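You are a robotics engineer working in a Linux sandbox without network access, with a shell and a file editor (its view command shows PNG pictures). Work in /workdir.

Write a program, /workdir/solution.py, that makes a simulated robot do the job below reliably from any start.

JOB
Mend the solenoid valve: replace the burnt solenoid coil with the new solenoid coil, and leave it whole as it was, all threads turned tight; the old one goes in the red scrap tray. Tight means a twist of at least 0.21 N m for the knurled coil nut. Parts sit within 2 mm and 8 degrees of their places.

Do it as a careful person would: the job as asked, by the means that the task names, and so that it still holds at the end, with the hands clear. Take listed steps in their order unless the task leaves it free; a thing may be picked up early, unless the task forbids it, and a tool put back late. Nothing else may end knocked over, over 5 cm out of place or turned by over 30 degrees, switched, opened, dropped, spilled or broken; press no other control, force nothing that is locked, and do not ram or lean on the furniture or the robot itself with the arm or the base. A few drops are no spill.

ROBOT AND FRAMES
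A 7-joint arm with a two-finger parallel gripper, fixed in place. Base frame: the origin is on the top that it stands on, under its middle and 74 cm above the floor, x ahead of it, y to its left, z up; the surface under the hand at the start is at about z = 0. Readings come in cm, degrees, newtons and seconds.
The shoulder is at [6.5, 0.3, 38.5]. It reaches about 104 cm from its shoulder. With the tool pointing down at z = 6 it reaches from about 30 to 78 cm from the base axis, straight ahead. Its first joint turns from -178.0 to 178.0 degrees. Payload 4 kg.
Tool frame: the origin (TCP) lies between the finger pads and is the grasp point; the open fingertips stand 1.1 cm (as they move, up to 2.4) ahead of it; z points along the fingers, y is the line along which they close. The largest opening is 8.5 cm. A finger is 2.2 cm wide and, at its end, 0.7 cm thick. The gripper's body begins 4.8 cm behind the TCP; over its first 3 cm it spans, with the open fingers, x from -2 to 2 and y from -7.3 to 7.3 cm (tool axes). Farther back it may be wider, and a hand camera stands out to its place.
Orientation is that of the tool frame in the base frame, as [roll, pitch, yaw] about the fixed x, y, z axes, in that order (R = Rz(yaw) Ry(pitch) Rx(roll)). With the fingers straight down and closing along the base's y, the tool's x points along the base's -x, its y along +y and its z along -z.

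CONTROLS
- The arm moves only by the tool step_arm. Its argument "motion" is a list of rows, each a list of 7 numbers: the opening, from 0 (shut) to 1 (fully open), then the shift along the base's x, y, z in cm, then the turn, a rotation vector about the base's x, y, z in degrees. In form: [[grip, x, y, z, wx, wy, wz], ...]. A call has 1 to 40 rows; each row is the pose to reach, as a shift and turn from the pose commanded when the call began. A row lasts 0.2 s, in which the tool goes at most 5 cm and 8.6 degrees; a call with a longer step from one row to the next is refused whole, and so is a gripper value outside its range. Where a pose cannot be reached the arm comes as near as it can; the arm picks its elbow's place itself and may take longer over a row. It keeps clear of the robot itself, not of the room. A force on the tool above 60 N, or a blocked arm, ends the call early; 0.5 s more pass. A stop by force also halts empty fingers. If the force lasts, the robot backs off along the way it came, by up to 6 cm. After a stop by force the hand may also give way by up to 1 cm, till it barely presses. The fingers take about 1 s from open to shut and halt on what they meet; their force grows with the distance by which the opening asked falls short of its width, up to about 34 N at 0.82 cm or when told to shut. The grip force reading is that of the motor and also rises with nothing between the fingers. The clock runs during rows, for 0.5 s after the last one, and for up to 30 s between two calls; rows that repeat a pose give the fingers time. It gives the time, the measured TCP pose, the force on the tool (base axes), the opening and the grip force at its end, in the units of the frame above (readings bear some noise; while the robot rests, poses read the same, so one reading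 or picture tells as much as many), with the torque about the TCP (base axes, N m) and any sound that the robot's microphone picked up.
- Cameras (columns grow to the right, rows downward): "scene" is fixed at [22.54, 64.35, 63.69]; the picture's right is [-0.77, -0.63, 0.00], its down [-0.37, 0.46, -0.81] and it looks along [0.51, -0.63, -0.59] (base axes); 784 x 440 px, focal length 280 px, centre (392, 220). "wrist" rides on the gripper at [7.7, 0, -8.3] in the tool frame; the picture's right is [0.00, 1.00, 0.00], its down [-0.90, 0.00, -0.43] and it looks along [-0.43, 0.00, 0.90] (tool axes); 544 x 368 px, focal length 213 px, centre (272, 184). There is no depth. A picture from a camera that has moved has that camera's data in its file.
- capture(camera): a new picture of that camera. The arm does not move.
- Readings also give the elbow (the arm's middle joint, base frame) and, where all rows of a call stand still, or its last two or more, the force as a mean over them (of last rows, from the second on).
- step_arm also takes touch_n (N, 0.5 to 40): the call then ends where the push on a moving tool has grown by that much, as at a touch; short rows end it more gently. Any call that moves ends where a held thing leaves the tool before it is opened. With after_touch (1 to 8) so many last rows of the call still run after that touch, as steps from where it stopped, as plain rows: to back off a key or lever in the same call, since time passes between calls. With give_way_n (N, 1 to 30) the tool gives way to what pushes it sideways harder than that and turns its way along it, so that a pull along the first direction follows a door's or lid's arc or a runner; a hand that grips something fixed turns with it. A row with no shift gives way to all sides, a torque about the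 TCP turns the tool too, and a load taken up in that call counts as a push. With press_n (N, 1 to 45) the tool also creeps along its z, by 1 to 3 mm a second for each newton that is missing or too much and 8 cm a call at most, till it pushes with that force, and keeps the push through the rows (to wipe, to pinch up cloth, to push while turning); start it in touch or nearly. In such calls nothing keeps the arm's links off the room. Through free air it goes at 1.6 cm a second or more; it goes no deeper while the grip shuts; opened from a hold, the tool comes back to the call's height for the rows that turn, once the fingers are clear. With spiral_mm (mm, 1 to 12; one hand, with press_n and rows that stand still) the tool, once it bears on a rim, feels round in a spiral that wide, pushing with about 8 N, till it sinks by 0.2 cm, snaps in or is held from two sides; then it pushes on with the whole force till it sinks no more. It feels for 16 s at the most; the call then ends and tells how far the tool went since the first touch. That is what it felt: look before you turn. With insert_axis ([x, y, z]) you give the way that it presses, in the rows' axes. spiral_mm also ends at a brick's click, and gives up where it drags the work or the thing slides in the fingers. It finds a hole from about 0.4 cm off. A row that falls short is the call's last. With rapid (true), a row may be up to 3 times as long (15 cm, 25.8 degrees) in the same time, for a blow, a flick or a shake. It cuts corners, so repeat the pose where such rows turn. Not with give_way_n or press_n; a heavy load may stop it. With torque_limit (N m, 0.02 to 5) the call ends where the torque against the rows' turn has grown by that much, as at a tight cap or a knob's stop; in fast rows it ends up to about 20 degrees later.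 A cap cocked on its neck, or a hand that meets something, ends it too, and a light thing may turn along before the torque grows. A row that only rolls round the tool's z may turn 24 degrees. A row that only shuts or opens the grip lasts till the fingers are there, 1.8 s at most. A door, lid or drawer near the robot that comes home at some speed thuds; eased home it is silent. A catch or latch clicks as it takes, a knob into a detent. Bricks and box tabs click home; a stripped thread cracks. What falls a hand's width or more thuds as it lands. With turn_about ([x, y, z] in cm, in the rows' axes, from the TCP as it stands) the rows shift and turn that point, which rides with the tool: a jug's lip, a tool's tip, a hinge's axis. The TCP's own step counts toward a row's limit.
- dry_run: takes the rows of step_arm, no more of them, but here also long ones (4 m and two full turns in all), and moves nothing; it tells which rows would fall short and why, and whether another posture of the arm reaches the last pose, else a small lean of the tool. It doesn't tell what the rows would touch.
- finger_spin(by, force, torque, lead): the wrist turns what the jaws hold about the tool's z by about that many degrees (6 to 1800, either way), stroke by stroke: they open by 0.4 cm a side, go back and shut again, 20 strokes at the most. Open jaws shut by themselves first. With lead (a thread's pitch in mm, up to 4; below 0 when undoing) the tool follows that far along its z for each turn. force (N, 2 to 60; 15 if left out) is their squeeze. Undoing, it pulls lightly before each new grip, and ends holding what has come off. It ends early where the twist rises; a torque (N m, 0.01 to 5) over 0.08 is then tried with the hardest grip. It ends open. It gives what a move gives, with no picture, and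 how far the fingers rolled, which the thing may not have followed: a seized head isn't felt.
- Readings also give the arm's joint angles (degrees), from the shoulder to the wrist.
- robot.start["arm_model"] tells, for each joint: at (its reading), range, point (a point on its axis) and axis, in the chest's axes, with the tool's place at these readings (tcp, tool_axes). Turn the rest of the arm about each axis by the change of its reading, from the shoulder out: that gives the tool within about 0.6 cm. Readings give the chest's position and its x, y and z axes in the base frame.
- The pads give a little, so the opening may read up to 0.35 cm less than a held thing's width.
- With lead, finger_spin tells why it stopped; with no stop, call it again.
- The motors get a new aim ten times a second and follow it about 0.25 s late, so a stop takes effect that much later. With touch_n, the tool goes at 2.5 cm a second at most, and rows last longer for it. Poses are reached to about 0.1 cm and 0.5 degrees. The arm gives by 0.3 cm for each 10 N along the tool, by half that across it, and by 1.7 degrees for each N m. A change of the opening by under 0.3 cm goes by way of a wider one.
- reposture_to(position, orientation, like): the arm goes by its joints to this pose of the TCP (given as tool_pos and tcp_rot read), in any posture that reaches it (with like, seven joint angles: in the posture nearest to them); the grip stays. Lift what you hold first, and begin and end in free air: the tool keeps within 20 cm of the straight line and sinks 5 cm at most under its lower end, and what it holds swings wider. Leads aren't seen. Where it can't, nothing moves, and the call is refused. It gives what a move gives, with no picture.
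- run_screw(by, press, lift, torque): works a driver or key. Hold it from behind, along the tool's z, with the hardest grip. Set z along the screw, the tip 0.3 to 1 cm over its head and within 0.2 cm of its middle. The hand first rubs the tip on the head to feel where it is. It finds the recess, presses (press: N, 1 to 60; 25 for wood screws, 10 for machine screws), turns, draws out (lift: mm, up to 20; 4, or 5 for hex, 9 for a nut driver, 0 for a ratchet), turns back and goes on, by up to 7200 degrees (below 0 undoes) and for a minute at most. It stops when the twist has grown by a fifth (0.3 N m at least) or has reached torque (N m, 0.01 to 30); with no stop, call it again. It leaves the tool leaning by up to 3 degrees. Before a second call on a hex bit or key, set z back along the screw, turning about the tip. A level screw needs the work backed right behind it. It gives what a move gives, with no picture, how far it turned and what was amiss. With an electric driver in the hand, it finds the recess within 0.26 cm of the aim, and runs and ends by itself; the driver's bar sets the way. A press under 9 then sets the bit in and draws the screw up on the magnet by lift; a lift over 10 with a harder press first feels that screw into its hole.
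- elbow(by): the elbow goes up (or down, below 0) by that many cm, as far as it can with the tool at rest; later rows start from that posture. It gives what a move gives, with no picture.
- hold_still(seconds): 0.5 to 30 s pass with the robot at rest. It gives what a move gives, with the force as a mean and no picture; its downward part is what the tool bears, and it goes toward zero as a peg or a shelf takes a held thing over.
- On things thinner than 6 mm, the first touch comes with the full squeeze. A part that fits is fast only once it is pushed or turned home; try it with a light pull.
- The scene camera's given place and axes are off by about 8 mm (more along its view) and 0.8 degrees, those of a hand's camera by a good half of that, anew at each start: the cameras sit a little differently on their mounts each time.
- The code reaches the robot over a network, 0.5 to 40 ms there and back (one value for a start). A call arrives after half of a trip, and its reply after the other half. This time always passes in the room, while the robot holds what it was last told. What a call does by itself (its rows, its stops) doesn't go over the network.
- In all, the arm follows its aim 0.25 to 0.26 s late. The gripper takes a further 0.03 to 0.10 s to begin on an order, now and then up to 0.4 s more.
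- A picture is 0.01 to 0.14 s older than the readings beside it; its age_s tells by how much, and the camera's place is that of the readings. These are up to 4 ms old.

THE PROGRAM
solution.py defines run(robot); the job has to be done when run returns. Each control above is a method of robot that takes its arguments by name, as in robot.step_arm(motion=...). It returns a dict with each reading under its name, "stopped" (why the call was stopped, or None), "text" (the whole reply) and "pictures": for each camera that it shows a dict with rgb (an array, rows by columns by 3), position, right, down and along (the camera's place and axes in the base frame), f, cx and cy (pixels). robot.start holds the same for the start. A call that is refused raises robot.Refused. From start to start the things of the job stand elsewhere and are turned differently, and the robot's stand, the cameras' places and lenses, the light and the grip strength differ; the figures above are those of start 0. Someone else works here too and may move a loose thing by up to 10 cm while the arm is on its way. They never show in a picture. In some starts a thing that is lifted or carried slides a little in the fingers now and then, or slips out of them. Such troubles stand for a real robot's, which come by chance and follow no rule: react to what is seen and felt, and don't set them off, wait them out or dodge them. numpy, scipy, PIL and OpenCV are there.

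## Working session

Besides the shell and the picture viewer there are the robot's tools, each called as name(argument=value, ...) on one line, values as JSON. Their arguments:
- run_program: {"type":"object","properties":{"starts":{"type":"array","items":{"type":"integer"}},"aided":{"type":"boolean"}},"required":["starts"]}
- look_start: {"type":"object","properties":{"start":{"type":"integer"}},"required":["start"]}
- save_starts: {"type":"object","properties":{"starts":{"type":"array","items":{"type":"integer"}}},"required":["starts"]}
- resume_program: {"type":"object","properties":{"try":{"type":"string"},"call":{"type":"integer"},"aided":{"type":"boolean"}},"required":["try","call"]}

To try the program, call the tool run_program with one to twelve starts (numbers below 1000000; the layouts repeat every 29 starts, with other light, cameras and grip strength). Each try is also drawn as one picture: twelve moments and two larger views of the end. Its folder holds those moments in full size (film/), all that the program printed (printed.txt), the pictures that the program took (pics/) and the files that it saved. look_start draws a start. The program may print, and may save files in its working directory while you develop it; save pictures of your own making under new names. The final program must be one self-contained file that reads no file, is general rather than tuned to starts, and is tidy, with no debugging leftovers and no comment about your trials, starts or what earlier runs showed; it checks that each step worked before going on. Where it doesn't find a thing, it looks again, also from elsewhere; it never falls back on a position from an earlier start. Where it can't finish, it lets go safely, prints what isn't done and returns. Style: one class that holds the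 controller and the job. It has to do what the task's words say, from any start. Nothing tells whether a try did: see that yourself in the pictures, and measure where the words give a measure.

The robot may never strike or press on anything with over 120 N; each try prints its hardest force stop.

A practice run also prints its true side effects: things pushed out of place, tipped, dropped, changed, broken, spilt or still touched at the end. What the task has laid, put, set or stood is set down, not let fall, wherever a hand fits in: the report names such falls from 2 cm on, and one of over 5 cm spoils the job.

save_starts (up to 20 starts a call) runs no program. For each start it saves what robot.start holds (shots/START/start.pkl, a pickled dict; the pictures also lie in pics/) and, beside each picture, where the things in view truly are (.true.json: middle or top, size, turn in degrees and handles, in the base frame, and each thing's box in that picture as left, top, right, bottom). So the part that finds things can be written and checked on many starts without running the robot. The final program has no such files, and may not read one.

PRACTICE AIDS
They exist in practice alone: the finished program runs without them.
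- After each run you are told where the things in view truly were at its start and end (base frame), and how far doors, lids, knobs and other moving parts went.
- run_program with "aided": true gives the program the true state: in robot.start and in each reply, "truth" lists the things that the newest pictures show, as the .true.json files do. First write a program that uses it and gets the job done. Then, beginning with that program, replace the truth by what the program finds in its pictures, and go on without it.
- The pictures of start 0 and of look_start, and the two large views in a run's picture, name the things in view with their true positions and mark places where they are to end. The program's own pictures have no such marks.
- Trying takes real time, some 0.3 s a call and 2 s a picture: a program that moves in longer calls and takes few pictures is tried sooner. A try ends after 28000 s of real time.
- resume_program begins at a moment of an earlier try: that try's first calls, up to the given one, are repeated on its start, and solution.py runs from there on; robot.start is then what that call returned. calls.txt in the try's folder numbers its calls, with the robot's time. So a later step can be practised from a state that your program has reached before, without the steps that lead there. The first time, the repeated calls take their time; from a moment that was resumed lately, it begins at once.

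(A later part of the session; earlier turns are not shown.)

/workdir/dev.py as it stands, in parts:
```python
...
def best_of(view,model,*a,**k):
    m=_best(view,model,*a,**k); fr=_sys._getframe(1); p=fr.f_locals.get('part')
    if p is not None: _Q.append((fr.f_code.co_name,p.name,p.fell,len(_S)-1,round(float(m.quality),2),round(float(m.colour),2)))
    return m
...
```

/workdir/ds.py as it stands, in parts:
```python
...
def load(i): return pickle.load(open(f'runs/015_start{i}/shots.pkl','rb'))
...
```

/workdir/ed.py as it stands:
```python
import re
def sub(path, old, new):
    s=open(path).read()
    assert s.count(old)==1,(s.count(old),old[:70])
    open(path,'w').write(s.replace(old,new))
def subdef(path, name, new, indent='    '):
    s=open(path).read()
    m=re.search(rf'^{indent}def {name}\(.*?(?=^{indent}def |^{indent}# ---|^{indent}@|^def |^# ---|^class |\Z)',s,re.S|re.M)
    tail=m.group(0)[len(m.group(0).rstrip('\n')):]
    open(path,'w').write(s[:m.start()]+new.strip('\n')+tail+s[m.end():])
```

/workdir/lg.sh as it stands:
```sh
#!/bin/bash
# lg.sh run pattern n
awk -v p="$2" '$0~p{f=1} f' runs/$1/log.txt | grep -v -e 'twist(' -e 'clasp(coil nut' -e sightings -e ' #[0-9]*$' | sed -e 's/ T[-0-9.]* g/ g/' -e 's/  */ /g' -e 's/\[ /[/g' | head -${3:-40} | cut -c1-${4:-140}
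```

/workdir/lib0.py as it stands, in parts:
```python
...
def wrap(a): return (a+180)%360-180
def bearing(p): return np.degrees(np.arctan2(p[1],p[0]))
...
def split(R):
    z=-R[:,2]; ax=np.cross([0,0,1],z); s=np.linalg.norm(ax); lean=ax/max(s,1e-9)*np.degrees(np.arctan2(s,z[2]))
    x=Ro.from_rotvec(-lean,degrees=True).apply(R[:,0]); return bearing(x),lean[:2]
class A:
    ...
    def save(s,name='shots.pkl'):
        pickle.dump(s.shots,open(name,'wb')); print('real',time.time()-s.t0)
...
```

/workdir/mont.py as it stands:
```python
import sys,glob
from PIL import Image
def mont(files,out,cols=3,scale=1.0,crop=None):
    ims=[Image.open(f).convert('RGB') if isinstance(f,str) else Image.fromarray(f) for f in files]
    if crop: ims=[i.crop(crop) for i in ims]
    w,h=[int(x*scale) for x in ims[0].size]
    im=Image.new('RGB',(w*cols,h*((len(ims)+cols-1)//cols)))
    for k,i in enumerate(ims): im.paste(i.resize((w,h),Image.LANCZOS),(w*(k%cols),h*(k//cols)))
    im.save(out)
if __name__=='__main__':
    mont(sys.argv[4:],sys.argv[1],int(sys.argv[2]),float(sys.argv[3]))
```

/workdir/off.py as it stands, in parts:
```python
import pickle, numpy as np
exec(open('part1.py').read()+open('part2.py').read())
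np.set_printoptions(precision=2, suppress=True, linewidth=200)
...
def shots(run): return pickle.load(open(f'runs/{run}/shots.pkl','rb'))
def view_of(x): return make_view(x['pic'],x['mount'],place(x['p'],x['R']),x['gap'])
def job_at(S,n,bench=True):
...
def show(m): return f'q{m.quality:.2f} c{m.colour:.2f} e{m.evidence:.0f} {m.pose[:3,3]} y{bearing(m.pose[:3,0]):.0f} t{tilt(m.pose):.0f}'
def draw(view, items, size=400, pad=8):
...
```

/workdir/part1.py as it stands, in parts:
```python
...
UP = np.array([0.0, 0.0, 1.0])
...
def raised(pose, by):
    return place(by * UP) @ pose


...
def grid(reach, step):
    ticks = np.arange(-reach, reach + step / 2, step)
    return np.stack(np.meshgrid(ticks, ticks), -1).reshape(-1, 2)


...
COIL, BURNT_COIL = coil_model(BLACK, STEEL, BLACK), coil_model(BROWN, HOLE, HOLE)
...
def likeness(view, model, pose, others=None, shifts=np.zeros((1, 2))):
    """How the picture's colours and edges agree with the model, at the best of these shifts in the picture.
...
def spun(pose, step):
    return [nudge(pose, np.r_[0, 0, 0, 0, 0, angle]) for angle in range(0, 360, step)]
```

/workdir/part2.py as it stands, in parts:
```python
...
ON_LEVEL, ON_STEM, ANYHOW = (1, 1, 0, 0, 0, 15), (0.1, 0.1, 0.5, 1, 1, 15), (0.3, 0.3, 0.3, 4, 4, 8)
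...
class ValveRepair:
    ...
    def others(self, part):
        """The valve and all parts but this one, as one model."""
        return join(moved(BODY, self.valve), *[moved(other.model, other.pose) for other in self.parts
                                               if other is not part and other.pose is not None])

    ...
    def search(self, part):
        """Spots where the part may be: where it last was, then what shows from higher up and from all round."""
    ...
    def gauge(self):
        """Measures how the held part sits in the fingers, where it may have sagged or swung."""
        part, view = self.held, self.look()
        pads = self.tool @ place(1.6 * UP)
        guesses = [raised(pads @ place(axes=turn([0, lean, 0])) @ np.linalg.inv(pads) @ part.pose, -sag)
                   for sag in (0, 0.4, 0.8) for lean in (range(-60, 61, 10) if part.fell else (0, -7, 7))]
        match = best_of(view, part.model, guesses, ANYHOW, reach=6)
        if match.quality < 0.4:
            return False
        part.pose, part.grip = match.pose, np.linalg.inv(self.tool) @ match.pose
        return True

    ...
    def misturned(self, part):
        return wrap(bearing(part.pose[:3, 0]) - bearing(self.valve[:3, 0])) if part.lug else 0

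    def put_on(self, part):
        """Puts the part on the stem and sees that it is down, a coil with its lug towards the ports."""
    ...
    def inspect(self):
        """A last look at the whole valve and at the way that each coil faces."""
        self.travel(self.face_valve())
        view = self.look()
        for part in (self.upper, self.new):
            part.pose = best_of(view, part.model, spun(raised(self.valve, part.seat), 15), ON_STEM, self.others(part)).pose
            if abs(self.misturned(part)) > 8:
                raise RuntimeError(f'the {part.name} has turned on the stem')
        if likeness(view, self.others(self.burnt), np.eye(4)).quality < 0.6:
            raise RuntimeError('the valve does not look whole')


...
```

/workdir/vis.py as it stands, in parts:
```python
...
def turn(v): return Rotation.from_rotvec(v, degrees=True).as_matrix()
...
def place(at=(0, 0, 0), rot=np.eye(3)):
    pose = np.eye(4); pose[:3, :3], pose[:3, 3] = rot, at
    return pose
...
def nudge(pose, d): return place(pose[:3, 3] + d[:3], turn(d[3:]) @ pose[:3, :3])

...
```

run_program(starts=[54,58,59,60,61,62,63,64,65,66,67,68], aided=true)

```text
start 54: the program ran to its end; ended at 794 s after 413 calls; force stops 0; side effects: none; picture: runs/027_start54/film.png
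truly, at the start (base frame, cm): solenoid coil middle [39.5, 29.5, 2.2], turned -79.0 degrees; coil spacer middle [34.0, 48.0, 10.3], turned 90.0 degrees; solenoid coil middle [34.5, 48.0, 12.8], turned 90.0 degrees; knurled coil nut middle [34.0, 48.0, 15.8], turned 90.0 degrees; burnt solenoid coil middle [34.5, 48.0, 7.7], turned 90.0 degrees; red scrap tray top [31.0, 75.0, 0.4], turned 90.0 degrees; leaflet middle [9.2, 58.6, 13.3], turned 78.0 degrees
truly, at the end (base frame, cm): solenoid coil middle [34.5, 48.0, 7.7], turned 89.0 degrees; solenoid coil middle [34.5, 48.0, 12.8], turned 90.0 degrees; knurled coil nut middle [34.0, 48.0, 15.8], turned 171.0 degrees; burnt solenoid coil middle [31.0, 74.9, 2.6], turned 158.0 degrees; red scrap tray top [31.0, 75.0, 0.4], turned 90.0 degrees; leaflet middle [9.2, 58.6, 13.3], turned 78.0 degrees; scrap tray middle [31.0, 75.0, 1.5], turned 90.0 degrees
real 587 troubles ['sound coil slipped out ', 'sound coil slipped out ']

start 58: the program ran to its end; ended at 654 s after 326 calls; force stops 0; side effects: none; picture: runs/027_start58/film.png
truly, at the start (base frame, cm): solenoid coil middle [53.4, -3.5, 2.2], turned 136.0 degrees; coil spacer middle [52.3, -15.6, 10.3], turned -45.0 degrees; solenoid coil middle [52.0, -15.9, 12.8], turned -45.0 degrees; knurled coil nut middle [52.3, -15.6, 15.8], turned -45.0 degrees; burnt solenoid coil middle [52.0, -15.9, 7.7], turned -45.0 degrees; red scrap tray top [73.5, -32.5, 0.4], turned -45.0 degrees
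truly, at the end (base frame, cm): solenoid coil middle [52.0, -15.9, 7.7], turned -45.0 degrees; coil spacer middle [52.3, -15.5, 10.2], turned -46.0 degrees; solenoid coil middle [52.0, -15.9, 12.8], turned -45.0 degrees; knurled coil nut middle [52.3, -15.6, 15.8], turned 34.0 degrees; burnt solenoid coil middle [73.8, -32.5, 2.6], turned 66.0 degrees; red scrap tray top [73.5, -32.5, 0.4], turned -45.0 degrees; leaflet middle [70.3, 6.7, 13.3], turned -53.0 degrees; scrap tray middle [73.5, -32.5, 1.5], turned -45.0 degrees
real 476 troubles ['fingers missed the spac']

start 59: the program ran to its end; ended at 626 s after 308 calls; force stops 0; side effects: none; picture: runs/027_start59/film.png
truly, at the start (base frame, cm): solenoid coil middle [42.0, 13.1, 2.2], turned -67.0 degrees; coil spacer middle [43.8, 31.1, 10.3], turned 45.0 degrees; solenoid coil middle [44.2, 30.8, 12.8], turned 45.0 degrees; knurled coil nut middle [43.8, 31.1, 15.8], turned 45.0 degrees; burnt solenoid coil middle [44.2, 30.8, 7.7], turned 45.0 degrees; red scrap tray top [60.8, 52.3, 0.4], turned 45.0 degrees
truly, at the end (base frame, cm): solenoid coil middle [44.2, 30.8, 7.7], turned 46.0 degrees; solenoid coil middle [44.1, 30.8, 12.8], turned 45.0 degrees; knurled coil nut middle [43.8, 31.1, 15.8], turned -17.0 degrees; burnt solenoid coil middle [60.9, 52.4, 2.6], turned 131.0 degrees; red scrap tray top [60.8, 52.3, 0.4], turned 45.0 degrees; leaflet middle [19.5, 40.9, 13.3], turned 35.0 degrees; scrap tray middle [60.8, 52.3, 1.5], turned 45.0 degrees
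real 447 troubles []

start 60: the program ran to its end; ended at 622 s after 330 calls; force stops 0; side effects: none; picture: runs/027_start60/film.png
truly, at the start (base frame, cm): solenoid coil middle [32.2, 49.7, 2.2], turned 20.0 degrees; coil spacer middle [19.0, 53.0, 10.3], turned 90.0 degrees; solenoid coil middle [19.5, 53.0, 12.8], turned 90.0 degrees; knurled coil nut middle [19.0, 53.0, 15.8], turned 90.0 degrees; burnt solenoid coil middle [19.5, 53.0, 7.7], turned 90.0 degrees; red scrap tray top [16.0, 80.0, 0.4], turned 90.0 degrees; leaflet middle [-15.6, 46.0, 13.3], turned 88.0 degrees
truly, at the end (base frame, cm): solenoid coil middle [19.4, 53.0, 7.7], turned 89.0 degrees; solenoid coil middle [19.5, 53.0, 12.8], turned 90.0 degrees; knurled coil nut middle [19.0, 53.0, 15.8], turned 179.0 degrees; burnt solenoid coil middle [16.0, 79.7, 2.6], turned 168.0 degrees; red scrap tray top [16.0, 80.0, 0.4], turned 90.0 degrees; scrap tray middle [16.0, 80.0, 1.5], turned 90.0 degrees; leaflet middle [-15.6, 46.0, 13.3], turned 88.0 degrees
real 466 troubles ['sound coil is no longer']

start 61: the program ran to its end; ended at 643 s after 324 calls; force stops 0; side effects: none; picture: runs/027_start61/film.png
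truly, at the start (base frame, cm): solenoid coil middle [33.5, 37.8, 2.2], turned 99.0 degrees; solenoid coil middle [19.5, 53.0, 12.8], turned 90.0 degrees; knurled coil nut middle [19.0, 53.0, 15.8], turned 90.0 degrees; burnt solenoid coil middle [19.5, 53.0, 7.7], turned 90.0 degrees
truly, at the end (base frame, cm): solenoid coil middle [19.5, 53.0, 7.7], turned 90.0 degrees; solenoid coil middle [19.4, 53.0, 12.8], turned 90.0 degrees; knurled coil nut middle [19.0, 53.0, 15.8], turned 67.0 degrees; burnt solenoid coil middle [15.9, 80.5, 2.6], turned 170.0 degrees; red scrap tray top [16.0, 80.0, 0.4], turned 90.0 degrees; leaflet middle [-1.9, 48.0, 13.3], turned 85.0 degrees; scrap tray middle [16.0, 80.0, 1.5], turned 90.0 degrees
Stopped: the new coil has turned on the stem. Not done: check the valve.
real 469 troubles ['spacer slipped out of t', 'new coil has turned on ']

start 62: the program ran to its end; ended at 738 s after 373 calls; force stops 0; side effects: none; picture: runs/027_start62/film.png
truly, at the start (base frame, cm): solenoid coil middle [43.3, -1.5, 2.2], turned 29.0 degrees; coil spacer middle [52.3, -15.6, 10.3], turned -45.0 degrees; solenoid coil middle [52.0, -15.9, 12.8], turned -45.0 degrees; knurled coil nut middle [52.3, -15.6, 15.8], turned -45.0 degrees; burnt solenoid coil middle [52.0, -15.9, 7.7], turned -45.0 degrees; red scrap tray top [73.5, -32.5, 0.4], turned -45.0 degrees
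truly, at the end (base frame, cm): solenoid coil middle [52.0, -15.8, 7.7], turned -48.0 degrees; coil spacer middle [52.3, -15.6, 10.2], turned -45.0 degrees; solenoid coil middle [52.0, -15.9, 12.8], turned -45.0 degrees; knurled coil nut middle [52.3, -15.6, 15.8], turned 34.0 degrees; burnt solenoid coil middle [73.9, -32.6, 2.6], turned 67.0 degrees; red scrap tray top [73.5, -32.5, 0.4], turned -45.0 degrees; leaflet middle [68.5, 4.3, 13.3], turned -52.0 degrees; scrap tray middle [73.5, -32.5, 1.5], turned -45.0 degrees
real 535 troubles []

start 63: the program ran to its end; ended at 632 s after 316 calls; force stops 0; side effects: none; picture: runs/027_start63/film.png
truly, at the start (base frame, cm): solenoid coil middle [55.3, 17.7, 2.2], turned 156.0 degrees; coil spacer middle [48.0, 26.0, 10.3], turned 0.0 degrees; solenoid coil middle [48.0, 25.5, 12.8], turned 0.0 degrees; knurled coil nut middle [48.0, 26.0, 15.8], turned 0.0 degrees; burnt solenoid coil middle [48.0, 25.5, 7.7], turned 0.0 degrees; red scrap tray top [75.0, 29.0, 0.4], turned 0.0 degrees
truly, at the end (base frame, cm): solenoid coil middle [48.0, 25.5, 7.7], turned -3.0 degrees; coil spacer middle [48.1, 25.9, 10.2], turned -1.0 degrees; solenoid coil middle [48.0, 25.5, 12.8], turned -1.0 degrees; knurled coil nut middle [48.0, 26.0, 15.8], turned 79.0 degrees; burnt solenoid coil middle [75.0, 29.2, 2.6], turned 112.0 degrees; red scrap tray top [75.0, 29.0, 0.4], turned 0.0 degrees; scrap tray middle [75.0, 29.0, 1.5], turned 0.0 degrees; leaflet middle [51.8, 59.7, 13.3], turned -17.0 degrees
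real 467 troubles ['fingers missed the coil']

start 64: the program ran to its end; ended at 812 s after 410 calls; force stops 0; side effects: none; picture: runs/027_start64/film.png
truly, at the start (base frame, cm): solenoid coil middle [42.3, -2.6, 2.2], turned -14.0 degrees; coil spacer middle [52.3, -15.6, 10.3], turned -45.0 degrees; solenoid coil middle [52.0, -15.9, 12.8], turned -45.0 degrees; knurled coil nut middle [52.3, -15.6, 15.8], turned -45.0 degrees; burnt solenoid coil middle [52.0, -15.9, 7.7], turned -45.0 degrees; red scrap tray top [73.5, -32.5, 0.4], turned -45.0 degrees; leaflet middle [62.0, 4.9, 13.3], turned -56.0 degrees
truly, at the end (base frame, cm): solenoid coil middle [52.0, -15.9, 7.7], turned -44.0 degrees; coil spacer middle [52.3, -15.5, 10.2], turned -58.0 degrees; solenoid coil middle [52.0, -15.9, 12.8], turned -45.0 degrees; knurled coil nut middle [52.3, -15.6, 15.8], turned 41.0 degrees; burnt solenoid coil middle [73.9, -32.7, 2.6], turned 66.0 degrees; red scrap tray top [73.5, -32.5, 0.4], turned -45.0 degrees; leaflet middle [62.0, 4.9, 13.3], turned -56.0 degrees; scrap tray middle [73.5, -32.5, 1.5], turned -45.0 degrees
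real 605 troubles ['sound coil slipped out ', 'spacer slipped out of t', 'spacer slipped out of t', 'sound coil found no foo']

start 65: the program ran to its end; ended at 615 s after 304 calls; force stops 0; side effects: none; picture: runs/027_start65/film.png
truly, at the start (base frame, cm): solenoid coil middle [37.9, 30.0, 2.2], turned 99.0 degrees; coil spacer middle [34.0, 48.0, 10.3], turned 90.0 degrees; solenoid coil middle [34.5, 48.0, 12.8], turned 90.0 degrees; knurled coil nut middle [34.0, 48.0, 15.8], turned 90.0 degrees; burnt solenoid coil middle [34.5, 48.0, 7.7], turned 90.0 degrees; red scrap tray top [31.0, 75.0, 0.4], turned 90.0 degrees; leaflet middle [12.7, 49.0, 13.3], turned 93.0 degrees
truly, at the end (base frame, cm): solenoid coil middle [34.4, 48.0, 7.7], turned 90.0 degrees; solenoid coil middle [34.5, 48.0, 12.8], turned 90.0 degrees; knurled coil nut middle [34.0, 48.0, 15.8], turned 173.0 degrees; burnt solenoid coil middle [31.0, 74.9, 2.6], turned 161.0 degrees; red scrap tray top [31.0, 75.0, 0.4], turned 90.0 degrees; leaflet middle [12.7, 49.0, 13.3], turned 93.0 degrees; scrap tray middle [31.0, 75.0, 1.5], turned 90.0 degrees
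real 460 troubles []

start 66: the program ran to its end; ended at 620 s after 317 calls; force stops 0; side effects: none; picture: runs/027_start66/film.png
truly, at the start (base frame, cm): solenoid coil middle [27.8, 41.9, 2.2], turned 100.0 degrees; coil spacer middle [19.0, 53.0, 10.3], turned 90.0 degrees; solenoid coil middle [19.5, 53.0, 12.8], turned 90.0 degrees; knurled coil nut middle [19.0, 53.0, 15.8], turned 90.0 degrees; burnt solenoid coil middle [19.5, 53.0, 7.7], turned 90.0 degrees; red scrap tray top [16.0, 80.0, 0.4], turned 90.0 degrees; leaflet middle [-15.7, 45.5, 13.3], turned 79.0 degrees
truly, at the end (base frame, cm): solenoid coil middle [19.5, 53.0, 7.7], turned 89.0 degrees; coil spacer middle [19.0, 53.0, 10.2], turned 89.0 degrees; solenoid coil middle [19.5, 53.0, 12.8], turned 90.0 degrees; knurled coil nut middle [19.0, 53.0, 15.8], turned 180.0 degrees; burnt solenoid coil middle [15.8, 80.0, 2.6], turned 168.0 degrees; red scrap tray top [16.0, 80.0, 0.4], turned 90.0 degrees; scrap tray middle [16.0, 80.0, 1.5], turned 90.0 degrees; leaflet middle [-15.7, 45.5, 13.3], turned 79.0 degrees
real 452 troubles []

start 67: the program ran to its end; ended at 662 s after 344 calls; force stops 0; side effects: none; picture: runs/027_start67/film.png
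truly, at the start (base frame, cm): solenoid coil middle [16.9, 70.4, 2.2], turned 99.0 degrees; coil spacer middle [26.0, 52.0, 10.3], turned -90.0 degrees; solenoid coil middle [25.5, 52.0, 12.8], turned -90.0 degrees; knurled coil nut middle [26.0, 52.0, 15.8], turned -90.0 degrees; burnt solenoid coil middle [25.5, 52.0, 7.7], turned -90.0 degrees; red scrap tray top [29.0, 25.0, 0.4], turned -90.0 degrees
truly, at the end (base frame, cm): solenoid coil middle [25.5, 52.0, 7.7], turned -90.0 degrees; coil spacer middle [26.0, 52.0, 10.2], turned -90.0 degrees; solenoid coil middle [25.5, 52.0, 12.8], turned -90.0 degrees; knurled coil nut middle [26.0, 52.0, 15.8], turned -5.0 degrees; burnt solenoid coil middle [29.4, 25.5, 2.6], turned 131.0 degrees; red scrap tray top [29.0, 25.0, 0.4], turned -90.0 degrees; leaflet middle [56.3, 61.5, 13.3], turned -85.0 degrees; scrap tray middle [29.0, 25.0, 1.5], turned -90.0 degrees
real 489 troubles ['new coil is no longer w']

start 68: the program ran to its end; ended at 645 s after 342 calls; force stops 0; side effects: none; picture: runs/027_start68/film.png
truly, at the start (base frame, cm): solenoid coil middle [61.3, 37.5, 2.2], turned -143.0 degrees; coil spacer middle [55.2, 18.4, 10.3], turned -135.0 degrees; solenoid coil middle [54.8, 18.7, 12.8], turned -135.0 degrees; knurled coil nut middle [55.2, 18.4, 15.8], turned -135.0 degrees; burnt solenoid coil middle [54.8, 18.7, 7.7], turned -135.0 degrees; red scrap tray top [38.2, -2.8, 0.4], turned -135.0 degrees; scrap tray middle [38.2, -2.8, 1.5], turned -135.0 degrees
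truly, at the end (base frame, cm): solenoid coil middle [54.8, 18.7, 7.7], turned -136.0 degrees; coil spacer middle [55.1, 18.4, 10.2], turned -133.0 degrees; solenoid coil middle [54.8, 18.7, 12.8], turned -135.0 degrees; knurled coil nut middle [55.2, 18.4, 15.8], turned -49.0 degrees; burnt solenoid coil middle [38.6, -2.9, 2.6], turned 79.0 degrees; red scrap tray top [38.2, -2.8, 0.4], turned -135.0 degrees; leaflet middle [84.9, 6.3, 13.3], turned -139.0 degrees; scrap tray middle [38.2, -2.8, 1.5], turned -135.0 degrees
real 455 troubles ['coil nut slipped out of', 'spacer is no longer whe']
```

```bash
cd /workdir; ./lg.sh 027_start61 'inspect' 10 170; echo; grep -n -B9 'clasp.*missed' runs/027_start58/log.txt | cut -c1-190; echo;  grep -n -B9 'clasp.*missed' runs/027_start63/log.txt | cut -c1-190; echo; grep -n -B12 -A14 'lower.*footing' runs/027_start64/log.txt | cut -c1-190
```

```text
 634.8 inspect() -> !!RuntimeError('the new coil has turned on the stem') 
 639.7 recover() -> 

166- 352.1   find(spacer) ->  [ 57.03 -32.01   0.46]y-3t0
167- 352.1    close_look(spacer,[ 57.06 -31.98   0.5 ]) -> q1.18/c1.00@[ 57.03 -32.01   0.46]y-3t0 
168- 352.1     look_at([ 57.06 -31.98   0.5 ],22) -> view [ 60.9  -28.24  22.08]y-135t180 F[-0.5, -0.8, 0.6] T0.02 g5.92 0.1 q[-9, 55, 43, 63, -36, 74, -86]
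169- 354.4      #28
170- 354.4     sightings(view,spacer,[ 57.06 -31.98   0.5 ]) -> ([ 57.   -31.98   0.46],[ 57.   -32.04   0.46]) 
171- 354.4   take(spacer) -> !!InterruptedError('the fingers missed the spacer') [ 57.05 -31.98   0.46]y-3t0
172- 354.4    choose() -> [ 57.03 -32.01   2.45]y-135t180 
173- 357.7    #29
174- 357.7    move() -> False [ 57.26 -32.05   2.35]y-135t180 F[0.1, 0.5, 0.3] T0.0 g6.38 0.1 q[-15, 70, 37, 71, -45, 53, -75]
175: 363.0    clasp(spacer) -> !!InterruptedError('the fingers missed the spacer') [ 57.03 -31.94   2.46]y-135t180 F[-0.1, 0.0, 0.5] T-0.05 g6.36 0.0 q[-15, 70, 36, 71, -45, 53, -75]

215- 413.1   find(coil nut) ->  [45.03 13.1   0.85]y-5t0
216- 413.1    close_look(coil nut,[45.01 13.06  0.83]) -> q0.91/c0.82@[45.03 13.1   0.85]y-5t0 
217- 413.1     look_at([45.01 13.06  0.83],22) -> view [45.02 18.4  22.05]y-90t180 F[-0.3, 0.6, -0.8] T-0.03 g5.9 0.0 q[54, 34, 43, 106, -30, 51, -87]
218- 415.2      #38
219- 415.2     sightings(view,coil nut,[45.01 13.06  0.83]) -> ([45.01 13.06  0.85],[45.04 13.16  0.85]) 
220- 415.2   take(coil nut) -> !!InterruptedError('the fingers missed the coil nut') [45.   13.08  0.85]y-14t0
221- 415.2    choose() -> [45.03 13.1   2.65]y-90t180 
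222- 418.5    #39
223- 418.5    move() -> False [45.06 13.18  2.65]y-90t180 F[-0.5, 0.3, 0.0] T-0.03 g5.19 0.0 q[33, 54, 21, 114, -52, 22, -60]
224: 422.7    clasp(coil nut) -> !!InterruptedError('the fingers missed the coil nut') [45.01 13.01  2.65]y-90t180 F[0.1, 0.0, 0.7] T-0.03 g5.3 0.0 q[33, 54, 22, 114, -52, 22, -61]

287- 539.0   take(sound coil) ->  [ 48.57 -37.7    7.22]y151t0
288- 539.0    choose() -> [ 48.4  -37.58   3.79]y169t180 
289- 545.5    #53
290- 545.5    move() -> False [ 48.29 -37.47   3.83]y169t180 F[0.6, -0.2, 0.4] T0.0 g6.4 0.1 q[-20, 67, 42, 82, -52, 52, -114]
291- 550.3    clasp(sound coil) ->  [ 48.43 -37.59   3.75]y169t180 F[0.1, 0.3, 0.1] T0.01 g4.11 42.5 q[-20, 67, 42, 81, -52, 52, -114]
292- 552.6    move() -> False [ 48.58 -37.7    8.83]y169t180 F[-0.7, 0.0, -2.8] T0.0 g4.02 42.2 q[-19, 63, 45, 81, -48, 57, -116]
293- 554.5   gauge() -> False [ 48.57 -37.7    7.22]y151t0 grip [ 0.   -0.    1.61]y18t180 gap 4.02
294- 554.5    #54
295- 554.5   park() -> !!InterruptedError('the sound coil found no footing') 
296- 554.5    gauge() -> False [ 48.57 -37.7    7.22]y151t0 grip [ 0.   -0.    1.61]y18t180 gap 4.02
297- 554.5     #55
298- 554.5    choose() -> [ 48.   -35.     3.77]y-117t180 
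299: 554.5    lower([ 48.   -35.     3.77]y-117t180) -> !!InterruptedError('the sound coil found no footing') [ 48.05 -35.     6.23]y-117t180 F[0.3, 0.0, -1.8] T0.04 g4.02 42.5 q[-24, 59, 28
300- 559.2     move() -> True [ 48.05 -35.     6.23]y-117t180 F[0.3, 0.0, -1.8] T0.04 g4.02 42.5 q[-24, 59, 28, 86, -35, 44, -51]
301- 561.6 recover() ->  
302- 561.6  move() -> False [ 48.01 -34.97   8.74]y-117t180 F[0.0, 0.2, -1.4] T0.0 g4.02 42.5 q[-24, 56, 29, 86, -34, 47, -52]
303- 563.9  park() ->  
304- 563.9   gauge() -> True [ 48.21 -35.1    5.86]y-133t7 grip [ 0.03 -0.24  2.88]y16t173 gap 4.02
305- 563.9    #56
306- 563.9   choose() -> [ 35.8  -28.86   5.24]y-119t180 
307- 563.9   lower([ 35.8  -28.86   5.24]y-119t180) ->  [ 35.92 -28.88  12.27]y-119t180 F[-0.2, 0.2, 0.0] T-0.03 g5.68 0.0 q[-25, 42, 28, 113, -35, 34, -42]
308- 563.9    move() -> False [ 47.97 -35.05   9.72]y-117t180 F[0.8, 0.6, -2.1] T0.01 g4.02 42.7 q[-23, 56, 30, 86, -33, 48, -52]
309- 567.7    move() -> True [ 35.84 -28.76   6.23]y-119t180 F[0.4, 0.7, -2.7] T-0.04 g4.02 43.1 q[-30, 49, 21, 114, -40, 24, -37]
310- 574.6 put_on(sound coil) ->  
311- 574.6  fetch(sound coil) ->  
312- 574.6   find(sound coil) ->  [ 36.2  -28.46   2.14]y-134t0
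313- 574.6    close_look(sound coil,[ 36.05 -28.91   3.35]) -> q1.15/c0.99@[ 36.2  -28.46   2.14]y-134t0 
```

```bash
cd /workdir && cat > t22.py <<'E'
from off import *
from PIL import Image
S=shots('027_start61'); job,view=job_at(S,len(S)-1,bench=False)
print(job.valve[:3,3],bearing(job.valve[:3,0]))
ims=[]
for part in (job.upper,job.new):
    o=job.others(part)
    for pose in spun(raised(job.valve,part.seat),15):
        m=likeness(view,part.model,pose,o,grid(2,1)); print(part.name,show(m)) if abs(wrap(bearing(pose[:3,0])-bearing(job.valve[:3,0])))<50 or m.evidence>60 else 0
    m=best_of(view,part.model,spun(raised(job.valve,part.seat),15),ON_STEM,o); print('best',show(m))
    ims.append(draw(view,[(part.model,m.pose)],500,30))
Image.fromarray(np.hstack(ims)).save('v/a.png')
print([t for t in S[-1]['truth'] if 'coil' in t['name']])
E
OMP_NUM_THREADS=1 python3 t22.py
```

```text
[18.95 53.05 -0.  ] -0.3427573770438419
sound coil q0.47 c0.40 e66 [18.95 53.05 12.85] y-0 t0
sound coil q0.35 c0.37 e41 [18.95 53.13 12.85] y15 t0
sound coil q0.29 c0.32 e31 [18.95 53.05 12.85] y30 t0
sound coil q0.30 c0.28 e34 [18.95 53.05 12.85] y45 t0
sound coil q0.33 c0.30 e39 [18.85 53.05 12.85] y-45 t0
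sound coil q0.29 c0.32 e31 [18.95 53.05 12.85] y-30 t0
sound coil q0.35 c0.36 e41 [18.95 53.05 12.85] y-15 t0
best q0.47 c0.37 e66 [18.91 53.07 12.88] y1 t1
new coil q0.26 c0.14 e29 [18.95 53.05  7.65] y-0 t0
new coil q0.18 c0.12 e13 [18.83 52.95  7.65] y15 t0
new coil q0.13 c0.08 e4 [18.95 53.05  7.65] y30 t0
new coil q0.13 c0.05 e5 [18.72 52.84  7.65] y45 t0
new coil q0.14 c0.04 e6 [18.73 53.16  7.65] y-45 t0
new coil q0.14 c0.09 e5 [18.95 53.05  7.65] y-30 t0
new coil q0.18 c0.11 e13 [18.83 52.94  7.65] y-15 t0
best q0.25 c0.15 e28 [18.9  53.06  7.58] y0 t1
[{'name': 'solenoid coil', 'centre': [19.5, 53.0, 7.7], 'size': [4.2, 5.2, 4.3], 'yaw': 90.0, 'tilt': 0, 'foot_top_z': [5.5, 9.8]}, {'name': 'solenoid coil', 'centre': [19.4, 53.0, 12.8], 'size': [4.2, 5.2, 4.3], 'yaw': 90.0, 'tilt': 0, 'foot_top_z': [10.7, 15.0]}, {'name': 'knurled coil nut', 'centre': [19.0, 53.0, 15.8], 'size': [3.0, 3.0, 1.7], 'yaw': 67.0, 'tilt': 0, 'foot_top_z': [15.0, 16.7]}, {'name': 'burnt solenoid coil', 'centre': [15.9, 80.5, 2.6], 'size': [4.2, 5.2, 4.3], 'yaw': 170.0, 'tilt': 0, 'foot_top_z': [0.4, 4.7]}]
```

View /workdir/v/a.png

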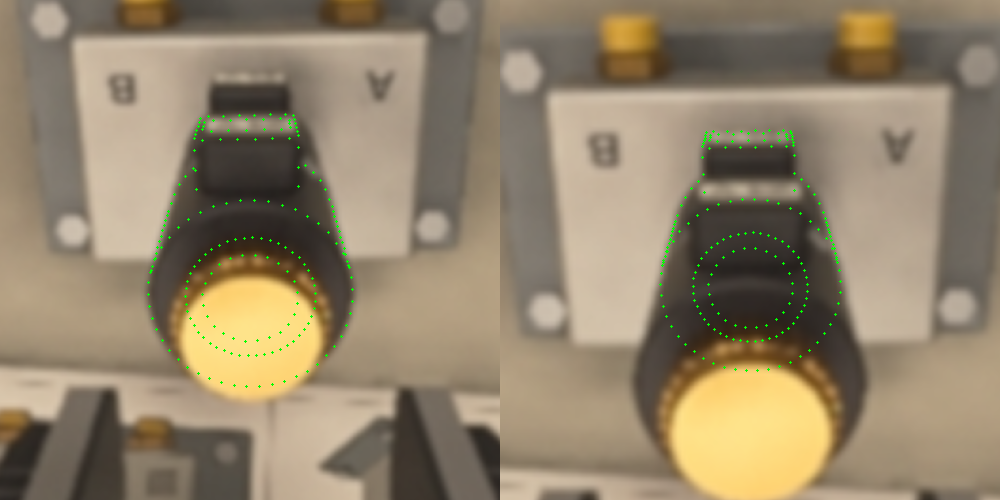

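```bash
cd /workdir && sed -n 176,186p runs/027_start58/log.txt | cut -c1-150; sed -n 225,240p runs/027_start63/log.txt | grep find | cut -c1-150; cat > t22.py <<'E'
from off import *
import glob
for f in sorted(glob.glob('runs/02[67]*/shots.pkl')):
    run=f.split('/')[1]
    if 'inspect' not in open(f'runs/{run}/log.txt').read(): continue
    S=shots(run); job,view=job_at(S,len(S)-1,bench=False); row=run
    T=[t['yaw']-90 for z in (12.8,7.7) for t in S[-1]['truth'] if t['name']=='solenoid coil' and abs(t['centre'][2]-z)<.3]
    for part in (job.upper,job.new):
        o=job.others(part)
        m=best_of(view,part.model,spun(raised(job.valve,part.seat),15),ON_STEM,o); part.pose=m.pose
        row+=f' | e{m.evidence:.0f} q{m.quality:.2f} y{job.misturned(part):.1f}'
    row+=f' whole {likeness(view, job.others(job.burnt), np.eye(4)).quality:.2f}'
    # whole-valve likeness as a function of each coil's turn
    for part in (job.upper,job.new):
        def ev(a):
            part.pose=nudge(raised(job.valve,part.seat),np.r_[0,0,0,0,0,a]); return likeness(view,job.others(job.burnt),np.eye(4)).evidence
        A=np.arange(-30,31,3); E=[ev(a) for a in A]; ev(A[np.argmax(E)])
        row+=f' | {A[np.argmax(E)]} d{max(E)-max(e for a,e in zip(A,E) if abs(a)>8):.0f}'
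    print(row,[round(wrap(t-bearing(job.valve[:3,0]))) for t in T])
E
OMP_NUM_THREADS=1 python3 t22.py
```

```text
 366.7 recover() ->  
 367.7  move() -> False [ 57.04 -31.97   7.39]y-135t180 F[0.2, 0.0, 0.2] T-0.02 g6.36 0.0 q[-14, 65, 38, 72, -42, 57, -76]
 369.6 put_on(spacer) ->  
 369.6  fetch(spacer) ->  
 369.6   find(spacer) ->  [ 50.19 -37.66   0.46]y-1t0
 369.6    close_look(spacer,[ 57.05 -31.98   0.46]) -> view 
 369.6     look_at([ 57.05 -31.98   0.46],22) -> view [ 60.99 -28.    21.94]y-135t180 F[-0.2, -0.2, 0.6] T0.01 g6.36 0.0 q[-8, 56, 44, 63, -36, 74, -8
 369.6      move() -> False [ 57.18 -31.98  21.95]y-135t180 F[0.5, 0.9, 1.3] T-0.01 g6.36 0.0 q[-13, 54, 44, 67, -36, 73, -80]
 372.8      #30
 372.8     sightings(view,spacer,[ 57.05 -31.98   0.46]) -> () 
 372.8    look_at([ 57.05 -31.98   0.46],36,None) -> view [ 60.9  -28.06  36.01]y-135t180 F[0.4, -0.6, 0.7] T-0.01 g6.36 0.0 q[-12, 50, 45, 46, -32, 9
 428.6   find(coil nut) ->  [51.83 11.16  0.85]y4t0
026_start31 | e66 q0.47 y3.1 | e36 q0.29 y0.2 whole 0.86 | 3 d7 | 0 d12 [0, 0]
026_start46 | e77 q0.53 y-0.7 | e29 q0.23 y-0.1 whole 0.88 | 0 d10 | -3 d13 [0, 0]
026_start48 | e65 q0.47 y-1.4 | e25 q0.23 y0.3 whole 0.84 | 0 d11 | -3 d13 [0, 0]
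026_start50 | e65 q0.47 y2.1 | e33 q0.28 y0.9 whole 0.82 | -3 d18 | 0 d18 [0, 0]
026_start51 | e69 q0.49 y0.2 | e38 q0.31 y-0.2 whole 0.89 | 0 d17 | 0 d27 [0, 0]
026_start52 | e59 q0.44 y-1.2 | e37 q0.30 y1.2 whole 0.83 | 0 d26 | 0 d12 [-1, 0]
026_start53 | e68 q0.48 y0.4 | e34 q0.29 y0.2 whole 0.83 | -3 d4 | 0 d13 [-5, 0]
026_start56 | e68 q0.49 y1.2 | e27 q0.24 y0.1 whole 0.86 | 0 d32 | -3 d16 [0, 0]
026_start57 | e69 q0.49 y-0.2 | e28 q0.21 y0.3 whole 0.84 | 0 d10 | 0 d3 [0, 1]
027_start54 | e71 q0.50 y-2.1 | e34 q0.28 y-0.5 whole 0.84 | 0 d7 | -6 d13 [0, -1]
027_start58 | e70 q0.50 y-0.6 | e38 q0.30 y0.6 whole 0.88 | 0 d16 | -3 d15 [0, 0]
027_start59 | e67 q0.48 y0.9 | e34 q0.28 y1.7 whole 0.86 | -3 d21 | 3 d9 [0, 1]
027_start60 | e75 q0.52 y-1.3 | e33 q0.28 y0.1 whole 0.87 | 0 d22 | 0 d18 [0, -1]
027_start61 | e66 q0.47 y1.0 | e27 q0.21 y162.7 whole 0.86 | 0 d21 | 0 d20 [0, 0]
027_start62 | e71 q0.50 y0.0 | e29 q0.25 y-2.6 whole 0.85 | 3 d20 | -3 d4 [0, -3]
027_start63 | e72 q0.50 y-1.3 | e27 q0.24 y-2.6 whole 0.87 | 0 d13 | -6 d13 [-1, -3]
027_start64 | e70 q0.49 y-1.3 | e38 q0.31 y1.5 whole 0.87 | -3 d8 | 3 d5 [0, 1]
027_start65 | e72 q0.50 y0.3 | e33 q0.27 y0.6 whole 0.86 | 3 d15 | 0 d22 [0, 0]
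027_start66 | e76 q0.52 y-0.4 | e36 q0.29 y-0.2 whole 0.88 | 0 d20 | 0 d11 [0, -1]
027_start67 | e63 q0.46 y0.7 | e33 q0.28 y-0.3 whole 0.81 | 0 d12 | 0 d9 [0, 0]
027_start68 | e76 q0.52 y0.3 | e38 q0.31 y-0.4 whole 0.84 | 0 d15 | 0 d15 [0, -1]
```

```bash
cd /workdir && cat > t23.py <<'E'
import pickle,glob,numpy as np
for f in sorted(glob.glob('runs/02[4-7]*/shots.pkl')):
    run=f.split('/')[1]
    if 'inspect' not in open(f'runs/{run}/log.txt').read(): continue
    S=pickle.load(open(f,'rb')); V=S[-1]['valve']; y0=np.degrees(np.arctan2(V[1,0],V[0,0])); y0=round(y0/45)*45
    row=run
    for z in (7.7,12.8):
        seq=[]
        for x in S[20:]:
            for t in x['truth'] or []:
                if t['name']=='solenoid coil' and abs(t['centre'][2]-z)<.2 and np.hypot(*(np.array(t['centre'][:2])-V[:2,3]))<1:
                    a=int((t['yaw']-90-y0+180)%360-180)
                    if not seq or seq[-1][0]!=a: seq.append((a,int(x['t'])))
        row+=f'  z{z}: {seq}'
    print(row, int(S[-1]['t']))
E
python3 t23.py
```

```text
024_start32  z7.7: [(1, 334)]  z12.8: [(0, 414), (-2, 642)] 674
024_start35  z7.7: [(1, 332)]  z12.8: [(0, 405)] 601
024_start36  z7.7: [(3, 350), (2, 643)]  z12.8: [(10, 423), (0, 454)] 649
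024_start37  z7.7: [(0, 324)]  z12.8: [(0, 399)] 592
024_start42  z7.7: [(1, 365)]  z12.8: [(1, 437), (0, 732)] 739
024_start43  z7.7: [(0, 350)]  z12.8: [(0, 455)] 646
024_start55  z7.7: [(2, 342)]  z12.8: [(-1, 460)] 670
025_start29  z7.7: [(-1, 349)]  z12.8: [(0, 423)] 631
025_start30  z7.7: [(0, 362)]  z12.8: [(0, 486)] 679
025_start34  z7.7: [(-3, 343)]  z12.8: [(0, 416)] 613
025_start38  z7.7: [(0, 381)]  z12.8: [(0, 454)] 645
025_start39  z7.7: [(0, 374)]  z12.8: [(0, 447)] 650
025_start41  z7.7: [(-2, 337)]  z12.8: [(0, 422)] 635
025_start47  z7.7: [(-2, 356)]  z12.8: [(0, 456)] 648
026_start31  z7.7: [(0, 339)]  z12.8: [(0, 411)] 600
026_start46  z7.7: [(0, 342)]  z12.8: [(0, 413)] 615
026_start48  z7.7: [(0, 334)]  z12.8: [(0, 405)] 600
026_start50  z7.7: [(-5, 332), (1, 362), (0, 596)]  z12.8: [(0, 435)] 630
026_start51  z7.7: [(0, 342)]  z12.8: [(0, 414)] 613
026_start52  z7.7: [(-10, 369), (0, 402)]  z12.8: [(0, 520), (-1, 709)] 716
026_start53  z7.7: [(0, 354)]  z12.8: [(-5, 426)] 626
026_start56  z7.7: [(0, 389)]  z12.8: [(0, 460)] 656
026_start57  z7.7: [(1, 344)]  z12.8: [(0, 420)] 617
027_start54  z7.7: [(-1, 351)]  z12.8: [(0, 584)] 790
027_start58  z7.7: [(0, 352)]  z12.8: [(0, 446)] 651
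027_start59  z7.7: [(1, 342)]  z12.8: [(0, 415)] 622
027_start60  z7.7: [(-1, 339), (0, 585), (-1, 610)]  z12.8: [(0, 427)] 618
027_start61  z7.7: [(0, 337)]  z12.8: [(0, 431)] 639
027_start62  z7.7: [(-2, 463), (-3, 724)]  z12.8: [(1, 536), (0, 724)] 735
027_start63  z7.7: [(-3, 339)]  z12.8: [(0, 413), (-1, 618)] 628
027_start64  z7.7: [(1, 382)]  z12.8: [(0, 611)] 809
027_start65  z7.7: [(0, 348)]  z12.8: [(0, 424)] 612
027_start66  z7.7: [(-1, 345)]  z12.8: [(0, 421)] 617
027_start67  z7.7: [(0, 393)]  z12.8: [(0, 468)] 658
027_start68  z7.7: [(-1, 357)]  z12.8: [(0, 449)] 641
```

```bash
cd /workdir && ./lg.sh 026_start53 'put_on\\(sound' 32 170 | tail -22; cat > t24.py <<'E'
from off import *
import glob,re
for f in sorted(glob.glob('runs/02[5-7]*/shots.pkl')):
    run=f.split('/')[1]; L=open(f'runs/{run}/log.txt').read().split('\n')
    if not any('inspect' in l for l in L): continue
    S=shots(run); V=S[-1]['valve']; y0=round(bearing(V[:3,0])/45)*45; row=run+f' v{wrap(bearing(V[:3,0])-y0):.1f}'
    for i,l in enumerate(L):
        m=re.search(r'seen_on_stem\((new|sound) coil\) -> True .*y(-?\d+)t',l)
        if m and float(l.split()[0])>300:
            n=next(int(k.split('#')[1]) for k in L[i:] if '#' in k); z=7.7 if m[1]=='new' else 12.8
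            t=[t for t in S[n]['truth'] if t['name']=='solenoid coil' and abs(t['centre'][2]-z)<.2]
            if t: row+=f'  {m[1]} {wrap(int(m[2])-y0)}/{wrap(t[0]["yaw"]-90-y0):.0f}'
    print(row)
E
python3 t24.py
```

```text
 403.8 gauge() -> True [42. -31.95 7.05]y-90t0 grip [-0.03 -0.03 1.65]y6t180 gap 4.16
 403.8 slide_down(sound coil) -> 
 403.8 hover(sound coil) -> 
 403.8 move() -> False [42.05 -31.98 21.02]y-84t180 F[-0.4, -0.8, -2.4] g4.16 38.0 q[-28, 37, 22, 96, -16, 51, -28]
 409.9 gauge() -> True [52.98 -19.02 19.21]y-90t0 grip [-0.04 0.01 1.65]y7t180 gap 4.16
 416.8 move() -> True [53.06 -19.01 14.54]y-83t180 F[-0.9, -0.2, -1.9] g4.12 38.0 q[-10, 45, 20, 93, -20, 45, -45]
 422.4 move() -> False [53.04 -19.05 19.78]y-83t180 F[0.1, -0.5, 0.4] g5.84 0.2 q[-9, 40, 22, 91, -17, 52, -47]
 424.3 seen_on_stem(sound coil) -> True [53.02 -19.07 12.85]y-91t0
 424.3 move() -> False [53.12 -19. 21.96]y-83t180 F[0.1, -0.6, -0.6] g5.84 0.0 q[-8, 39, 22, 90, -17, 55, -48]
 426.6 screw_on() -> 
 426.6 fetch(coil nut) -> 
 426.6 find(coil nut) -> [31.76 -26.62 0.85]y7t0
 426.6 close_look(coil nut,[31.73 -26.62 0.85]) -> q1.00/c0.92@[31.76 -26.62 0.85]y7t0 
 426.6 look_at([31.73 -26.62 0.85],22) -> view [31.69 -21.15 22.09]y-90t180 F[-0.3, -0.3, 0.4] g5.84 0.1 q[-19, 21, 26, 124, -14, 39, -35]
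 429.1 take(coil nut) -> [31.77 -26.65 5.93]y7t0
 429.1 choose() -> [31.76 -26.62 2.65]y-90t180 
 432.3 move() -> False [31.88 -26.66 2.86]y-90t180 F[-0.6, 0.2, -0.6] g5.25 0.0 q[-41, 51, 6, 121, -31, 9, -14]
 437.9 move() -> False [31.77 -26.62 7.72]y-90t180 F[0.2, -0.4, -0.4] g3.01 37.6 q[-38, 44, 12, 122, -29, 17, -16]
 439.9 gauge() -> True [31.79 -26.59 5.84]y5t1 grip [-0.02 -0.01 1.88]y-95t179 gap 3.01
 439.9 hover(coil nut) -> 
 439.9 move() -> False [31.8 -26.68 21.24]y-90t180 F[-0.2, -0.9, -0.7] g3.01 37.5 q[-27, 26, 26, 118, -17, 40, -26]
 450.0 gauge() -> True [53.13 -19.16 18.1 ]y-173t1 grip [-0.09 -0.01 1.84]y-97t179 gap 3.01
025_start29 v-0.2  new -1/-1  sound 1/0
025_start30 v-0.0  new 1/0  sound 0/0
025_start34 v-0.0  new -2/-3  sound 3/0
025_start38 v-0.1  new 0/0  sound 0/0
025_start39 v0.6  new 1/0  sound 0/0
025_start41 v-0.0  new -1/-2  sound 0/0
025_start47 v0.0  new -1/-2  sound -2/0
026_start31 v-0.4  new 0/0  sound 2/0
026_start46 v0.1  new 0/0  sound 0/0
026_start48 v-0.1  new 0/0  sound -1/0
026_start50 v-0.2  new -5/-5  new -5/-5  new 1/1  sound 1/0
026_start51 v-0.1  new 0/0  sound 0/0
026_start52 v0.3  new -8/-10  new -9/-10  new 1/0  sound 0/0
026_start53 v0.1  new 0/0  sound -1/-5
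026_start56 v-0.0  new 0/0  sound 2/0
026_start57 v0.0  new 1/1  sound 1/0
027_start54 v-0.0  new -1/-1  sound 0/0
027_start58 v0.1  new 1/0  sound 3/0
027_start59 v0.0  new 2/1  sound -2/0
027_start60 v0.4  new 0/-1  sound -1/0
027_start61 v-0.3  new 0/0  sound 0/0
027_start62 v-0.2  new -3/-2  sound 1/1
027_start63 v-0.0  new -3/-3  sound -2/0
027_start64 v0.1  new 1/1  sound -1/0
027_start65 v-0.2  new 0/0  sound 0/0
027_start66 v0.3  new 0/-1  sound 0/0
027_start67 v0.1  new 0/0  sound 1/0
027_start68 v0.3  new 0/-1  sound 1/0
```

```bash
cd /workdir && grep -n -A24 'put_on(sound' runs/026_start53/log.txt | grep -e '#' -e gauge -e clasp -e 'find(' | cut -c1-150; cat > t25.py <<'E'
from off import *
from PIL import Image
import re
L=open('runs/026_start53/log.txt').read().split('\n'); S=shots('026_start53'); ims=[]
i0=next(i for i,l in enumerate(L) if 'put_on(sound' in l)
for i in range(i0,i0+32):
    if 'gauge' in L[i] or 'seen_on' in L[i]:
        n=next(int(k.split('#')[1]) for k in L[i:] if '#' in k); v=view_of(S[n])
        m=re.search(r'\[(.*?)\]y(-?\d+)',L[i]); pose=place(np.array(m[1].split(),float),turn(int(m[2])*UP))
        print(n,[(t['centre'],t['yaw']-90) for t in S[n]['truth'] if t['name']=='solenoid coil'],m[0])
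        ims.append(draw(v,[(COIL,pose)],420,12))
Image.fromarray(np.hstack(ims)).save('v/a.png')
E
python3 t25.py
```

```text
199- 390.1   find(sound coil) ->  [ 42.09 -31.94   2.14]y-84t0
202- 392.1      #35
206- 395.6    #36
208- 400.4    clasp(sound coil) ->  [ 42.08 -31.98   3.79]y-84t180 F[-0.5, 0.3, -0.5] T0.0 g4.16 37.4 q[-33, 55, 14, 99, -24, 29, -22]
210- 403.8   gauge() -> True [ 42.   -31.95   7.05]y-90t0 grip [-0.03 -0.03  1.65]y6t180 gap 4.16
211- 403.8    #37
215- 409.9    gauge() -> True [ 52.98 -19.02  19.21]y-90t0 grip [-0.04  0.01  1.65]y7t180 gap 4.16
216- 409.9     #38
221- 426.6   #39
37 [([53.0, -19.5, 7.7], -90.0), ([42.0, -32.4, 7.1], -90.0)] [ 42.   -31.95   7.05]y-90
38 [([53.0, -19.5, 7.7], -90.0), ([53.0, -19.5, 19.2], -90.0)] [ 52.98 -19.02  19.21]y-90
39 [([53.0, -19.5, 7.7], -90.0), ([53.0, -19.5, 12.9], -95.0)] [ 53.02 -19.07  12.85]y-91
```

View /workdir/v/a.png

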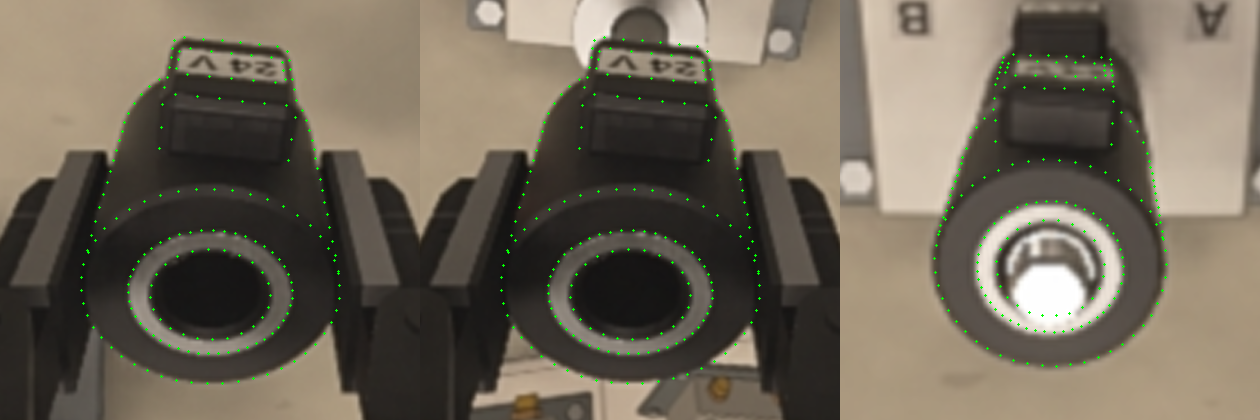

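```bash
cd /workdir && cat > e8.py <<'E'
from ed import *
P='part2.py'
sub(P,"""            part.pose = best_of(view, part.model, spun(raised(self.valve, part.seat), 15), ON_STEM, self.others(part)).pose
""","""            poses = [raised(self.valve, part.seat) @ place(axes=turn(angle * UP)) for angle in range(-45, 46, 15)]
            part.pose = best_of(view, part.model, poses, ON_STEM, self.others(part)).pose
""")
sub(P,"""                   for sag in (0, 0.4, 0.8) for lean""","""                   for sag in (0, 0.4, 0.8, 1.2, 1.6) for lean""")
E
python3 e8.py; awk 'length>120{print FILENAME":"FNR": "length}' part1.py part2.py; grep -h 'tighten' runs/027_*/log.txt | cut -c1-130 | head -14; grep -rl 'finger_spin' runs/*/printed.txt runs/*/log.txt 2>/dev/null | head; grep -h -i 'twist' runs/00*/printed.txt | head -8 | cut -c1-400
```

```text
part1.py:170: 125
part1.py:211: 126
part2.py:299: 124
part2.py:404: 123
part2.py:413: 126
part2.py:485: 133
part2.py:496: 121
part2.py:502: 128
part2.py:505: 123
part2.py:512: 139
part2.py:592: 122
part2.py:741: 127
 765.1  tighten() -> True [33.9  48.04 17.57]y156t180 F[-0.3, -0.3, 0.3] T0.04 g4.38 0.1 q[44, 50, -28, 80, 26, 56, 77]
 623.0  tighten() -> True [ 52.31 -15.54  17.62]y76t180 F[0.2, -0.5, -0.1] T-0.01 g4.44 0.1 q[-28, 41, -14, 96, 13, 45, 83]
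 595.5  tighten() -> True [43.86 31.09 17.63]y117t180 F[0.5, 0.4, -0.3] T0.01 g4.5 0.1 q[24, 42, -25, 95, 22, 47, 59]
 592.6  tighten() -> True [18.95 53.01 17.61]y165t180 F[0.5, 0.7, -1.3] T-0.02 g4.4 0.1 q[60, 49, -29, 82, 26, 56, 69]
 611.8  tighten() -> True [19.01 52.99 17.65]y171t180 F[0.6, -0.1, 0.3] T0.04 g4.41 0.1 q[62, 48, -26, 83, 23, 54, 77]
 704.9  tighten() -> True [ 52.32 -15.48  17.63]y78t180 F[0.6, -0.6, 0.1] T-0.04 g4.46 0.1 q[-23, 40, -8, 96, 7, 45, 90]
 599.8  tighten() -> True [48.   25.96 17.66]y124t180 F[-0.3, 0.0, 0.2] T0.0 g4.44 0.1 q[22, 41, -15, 94, 14, 46, 81]
 781.7  tighten() -> True [ 52.32 -15.6   17.59]y86t180 F[0.3, 0.0, 0.0] T0.02 g4.46 0.1 q[-32, 42, -22, 95, 19, 47, 89]
 586.0  tighten() -> True [34.01 48.   17.63]y157t180 F[0.4, 0.1, -0.4] T-0.01 g4.43 0.1 q[45, 50, -27, 80, 24, 56, 80]
 590.4  tighten() -> True [19.02 53.   17.69]y160t180 F[0.1, 0.4, 0.0] T0.04 g4.38 0.0 q[62, 48, -25, 82, 23, 54, 67]
 634.2  tighten() -> True [25.96 52.   17.66]y158t180 F[0.5, -0.4, -0.3] T-0.01 g4.44 0.1 q[56, 49, -23, 80, 21, 55, 74]
 617.6  tighten() -> True [55.14 18.36 17.56]y117t180 F[-0.1, -0.2, 0.3] T0.01 g4.4 0.1 q[3, 48, -31, 87, 29, 53, 74]
```

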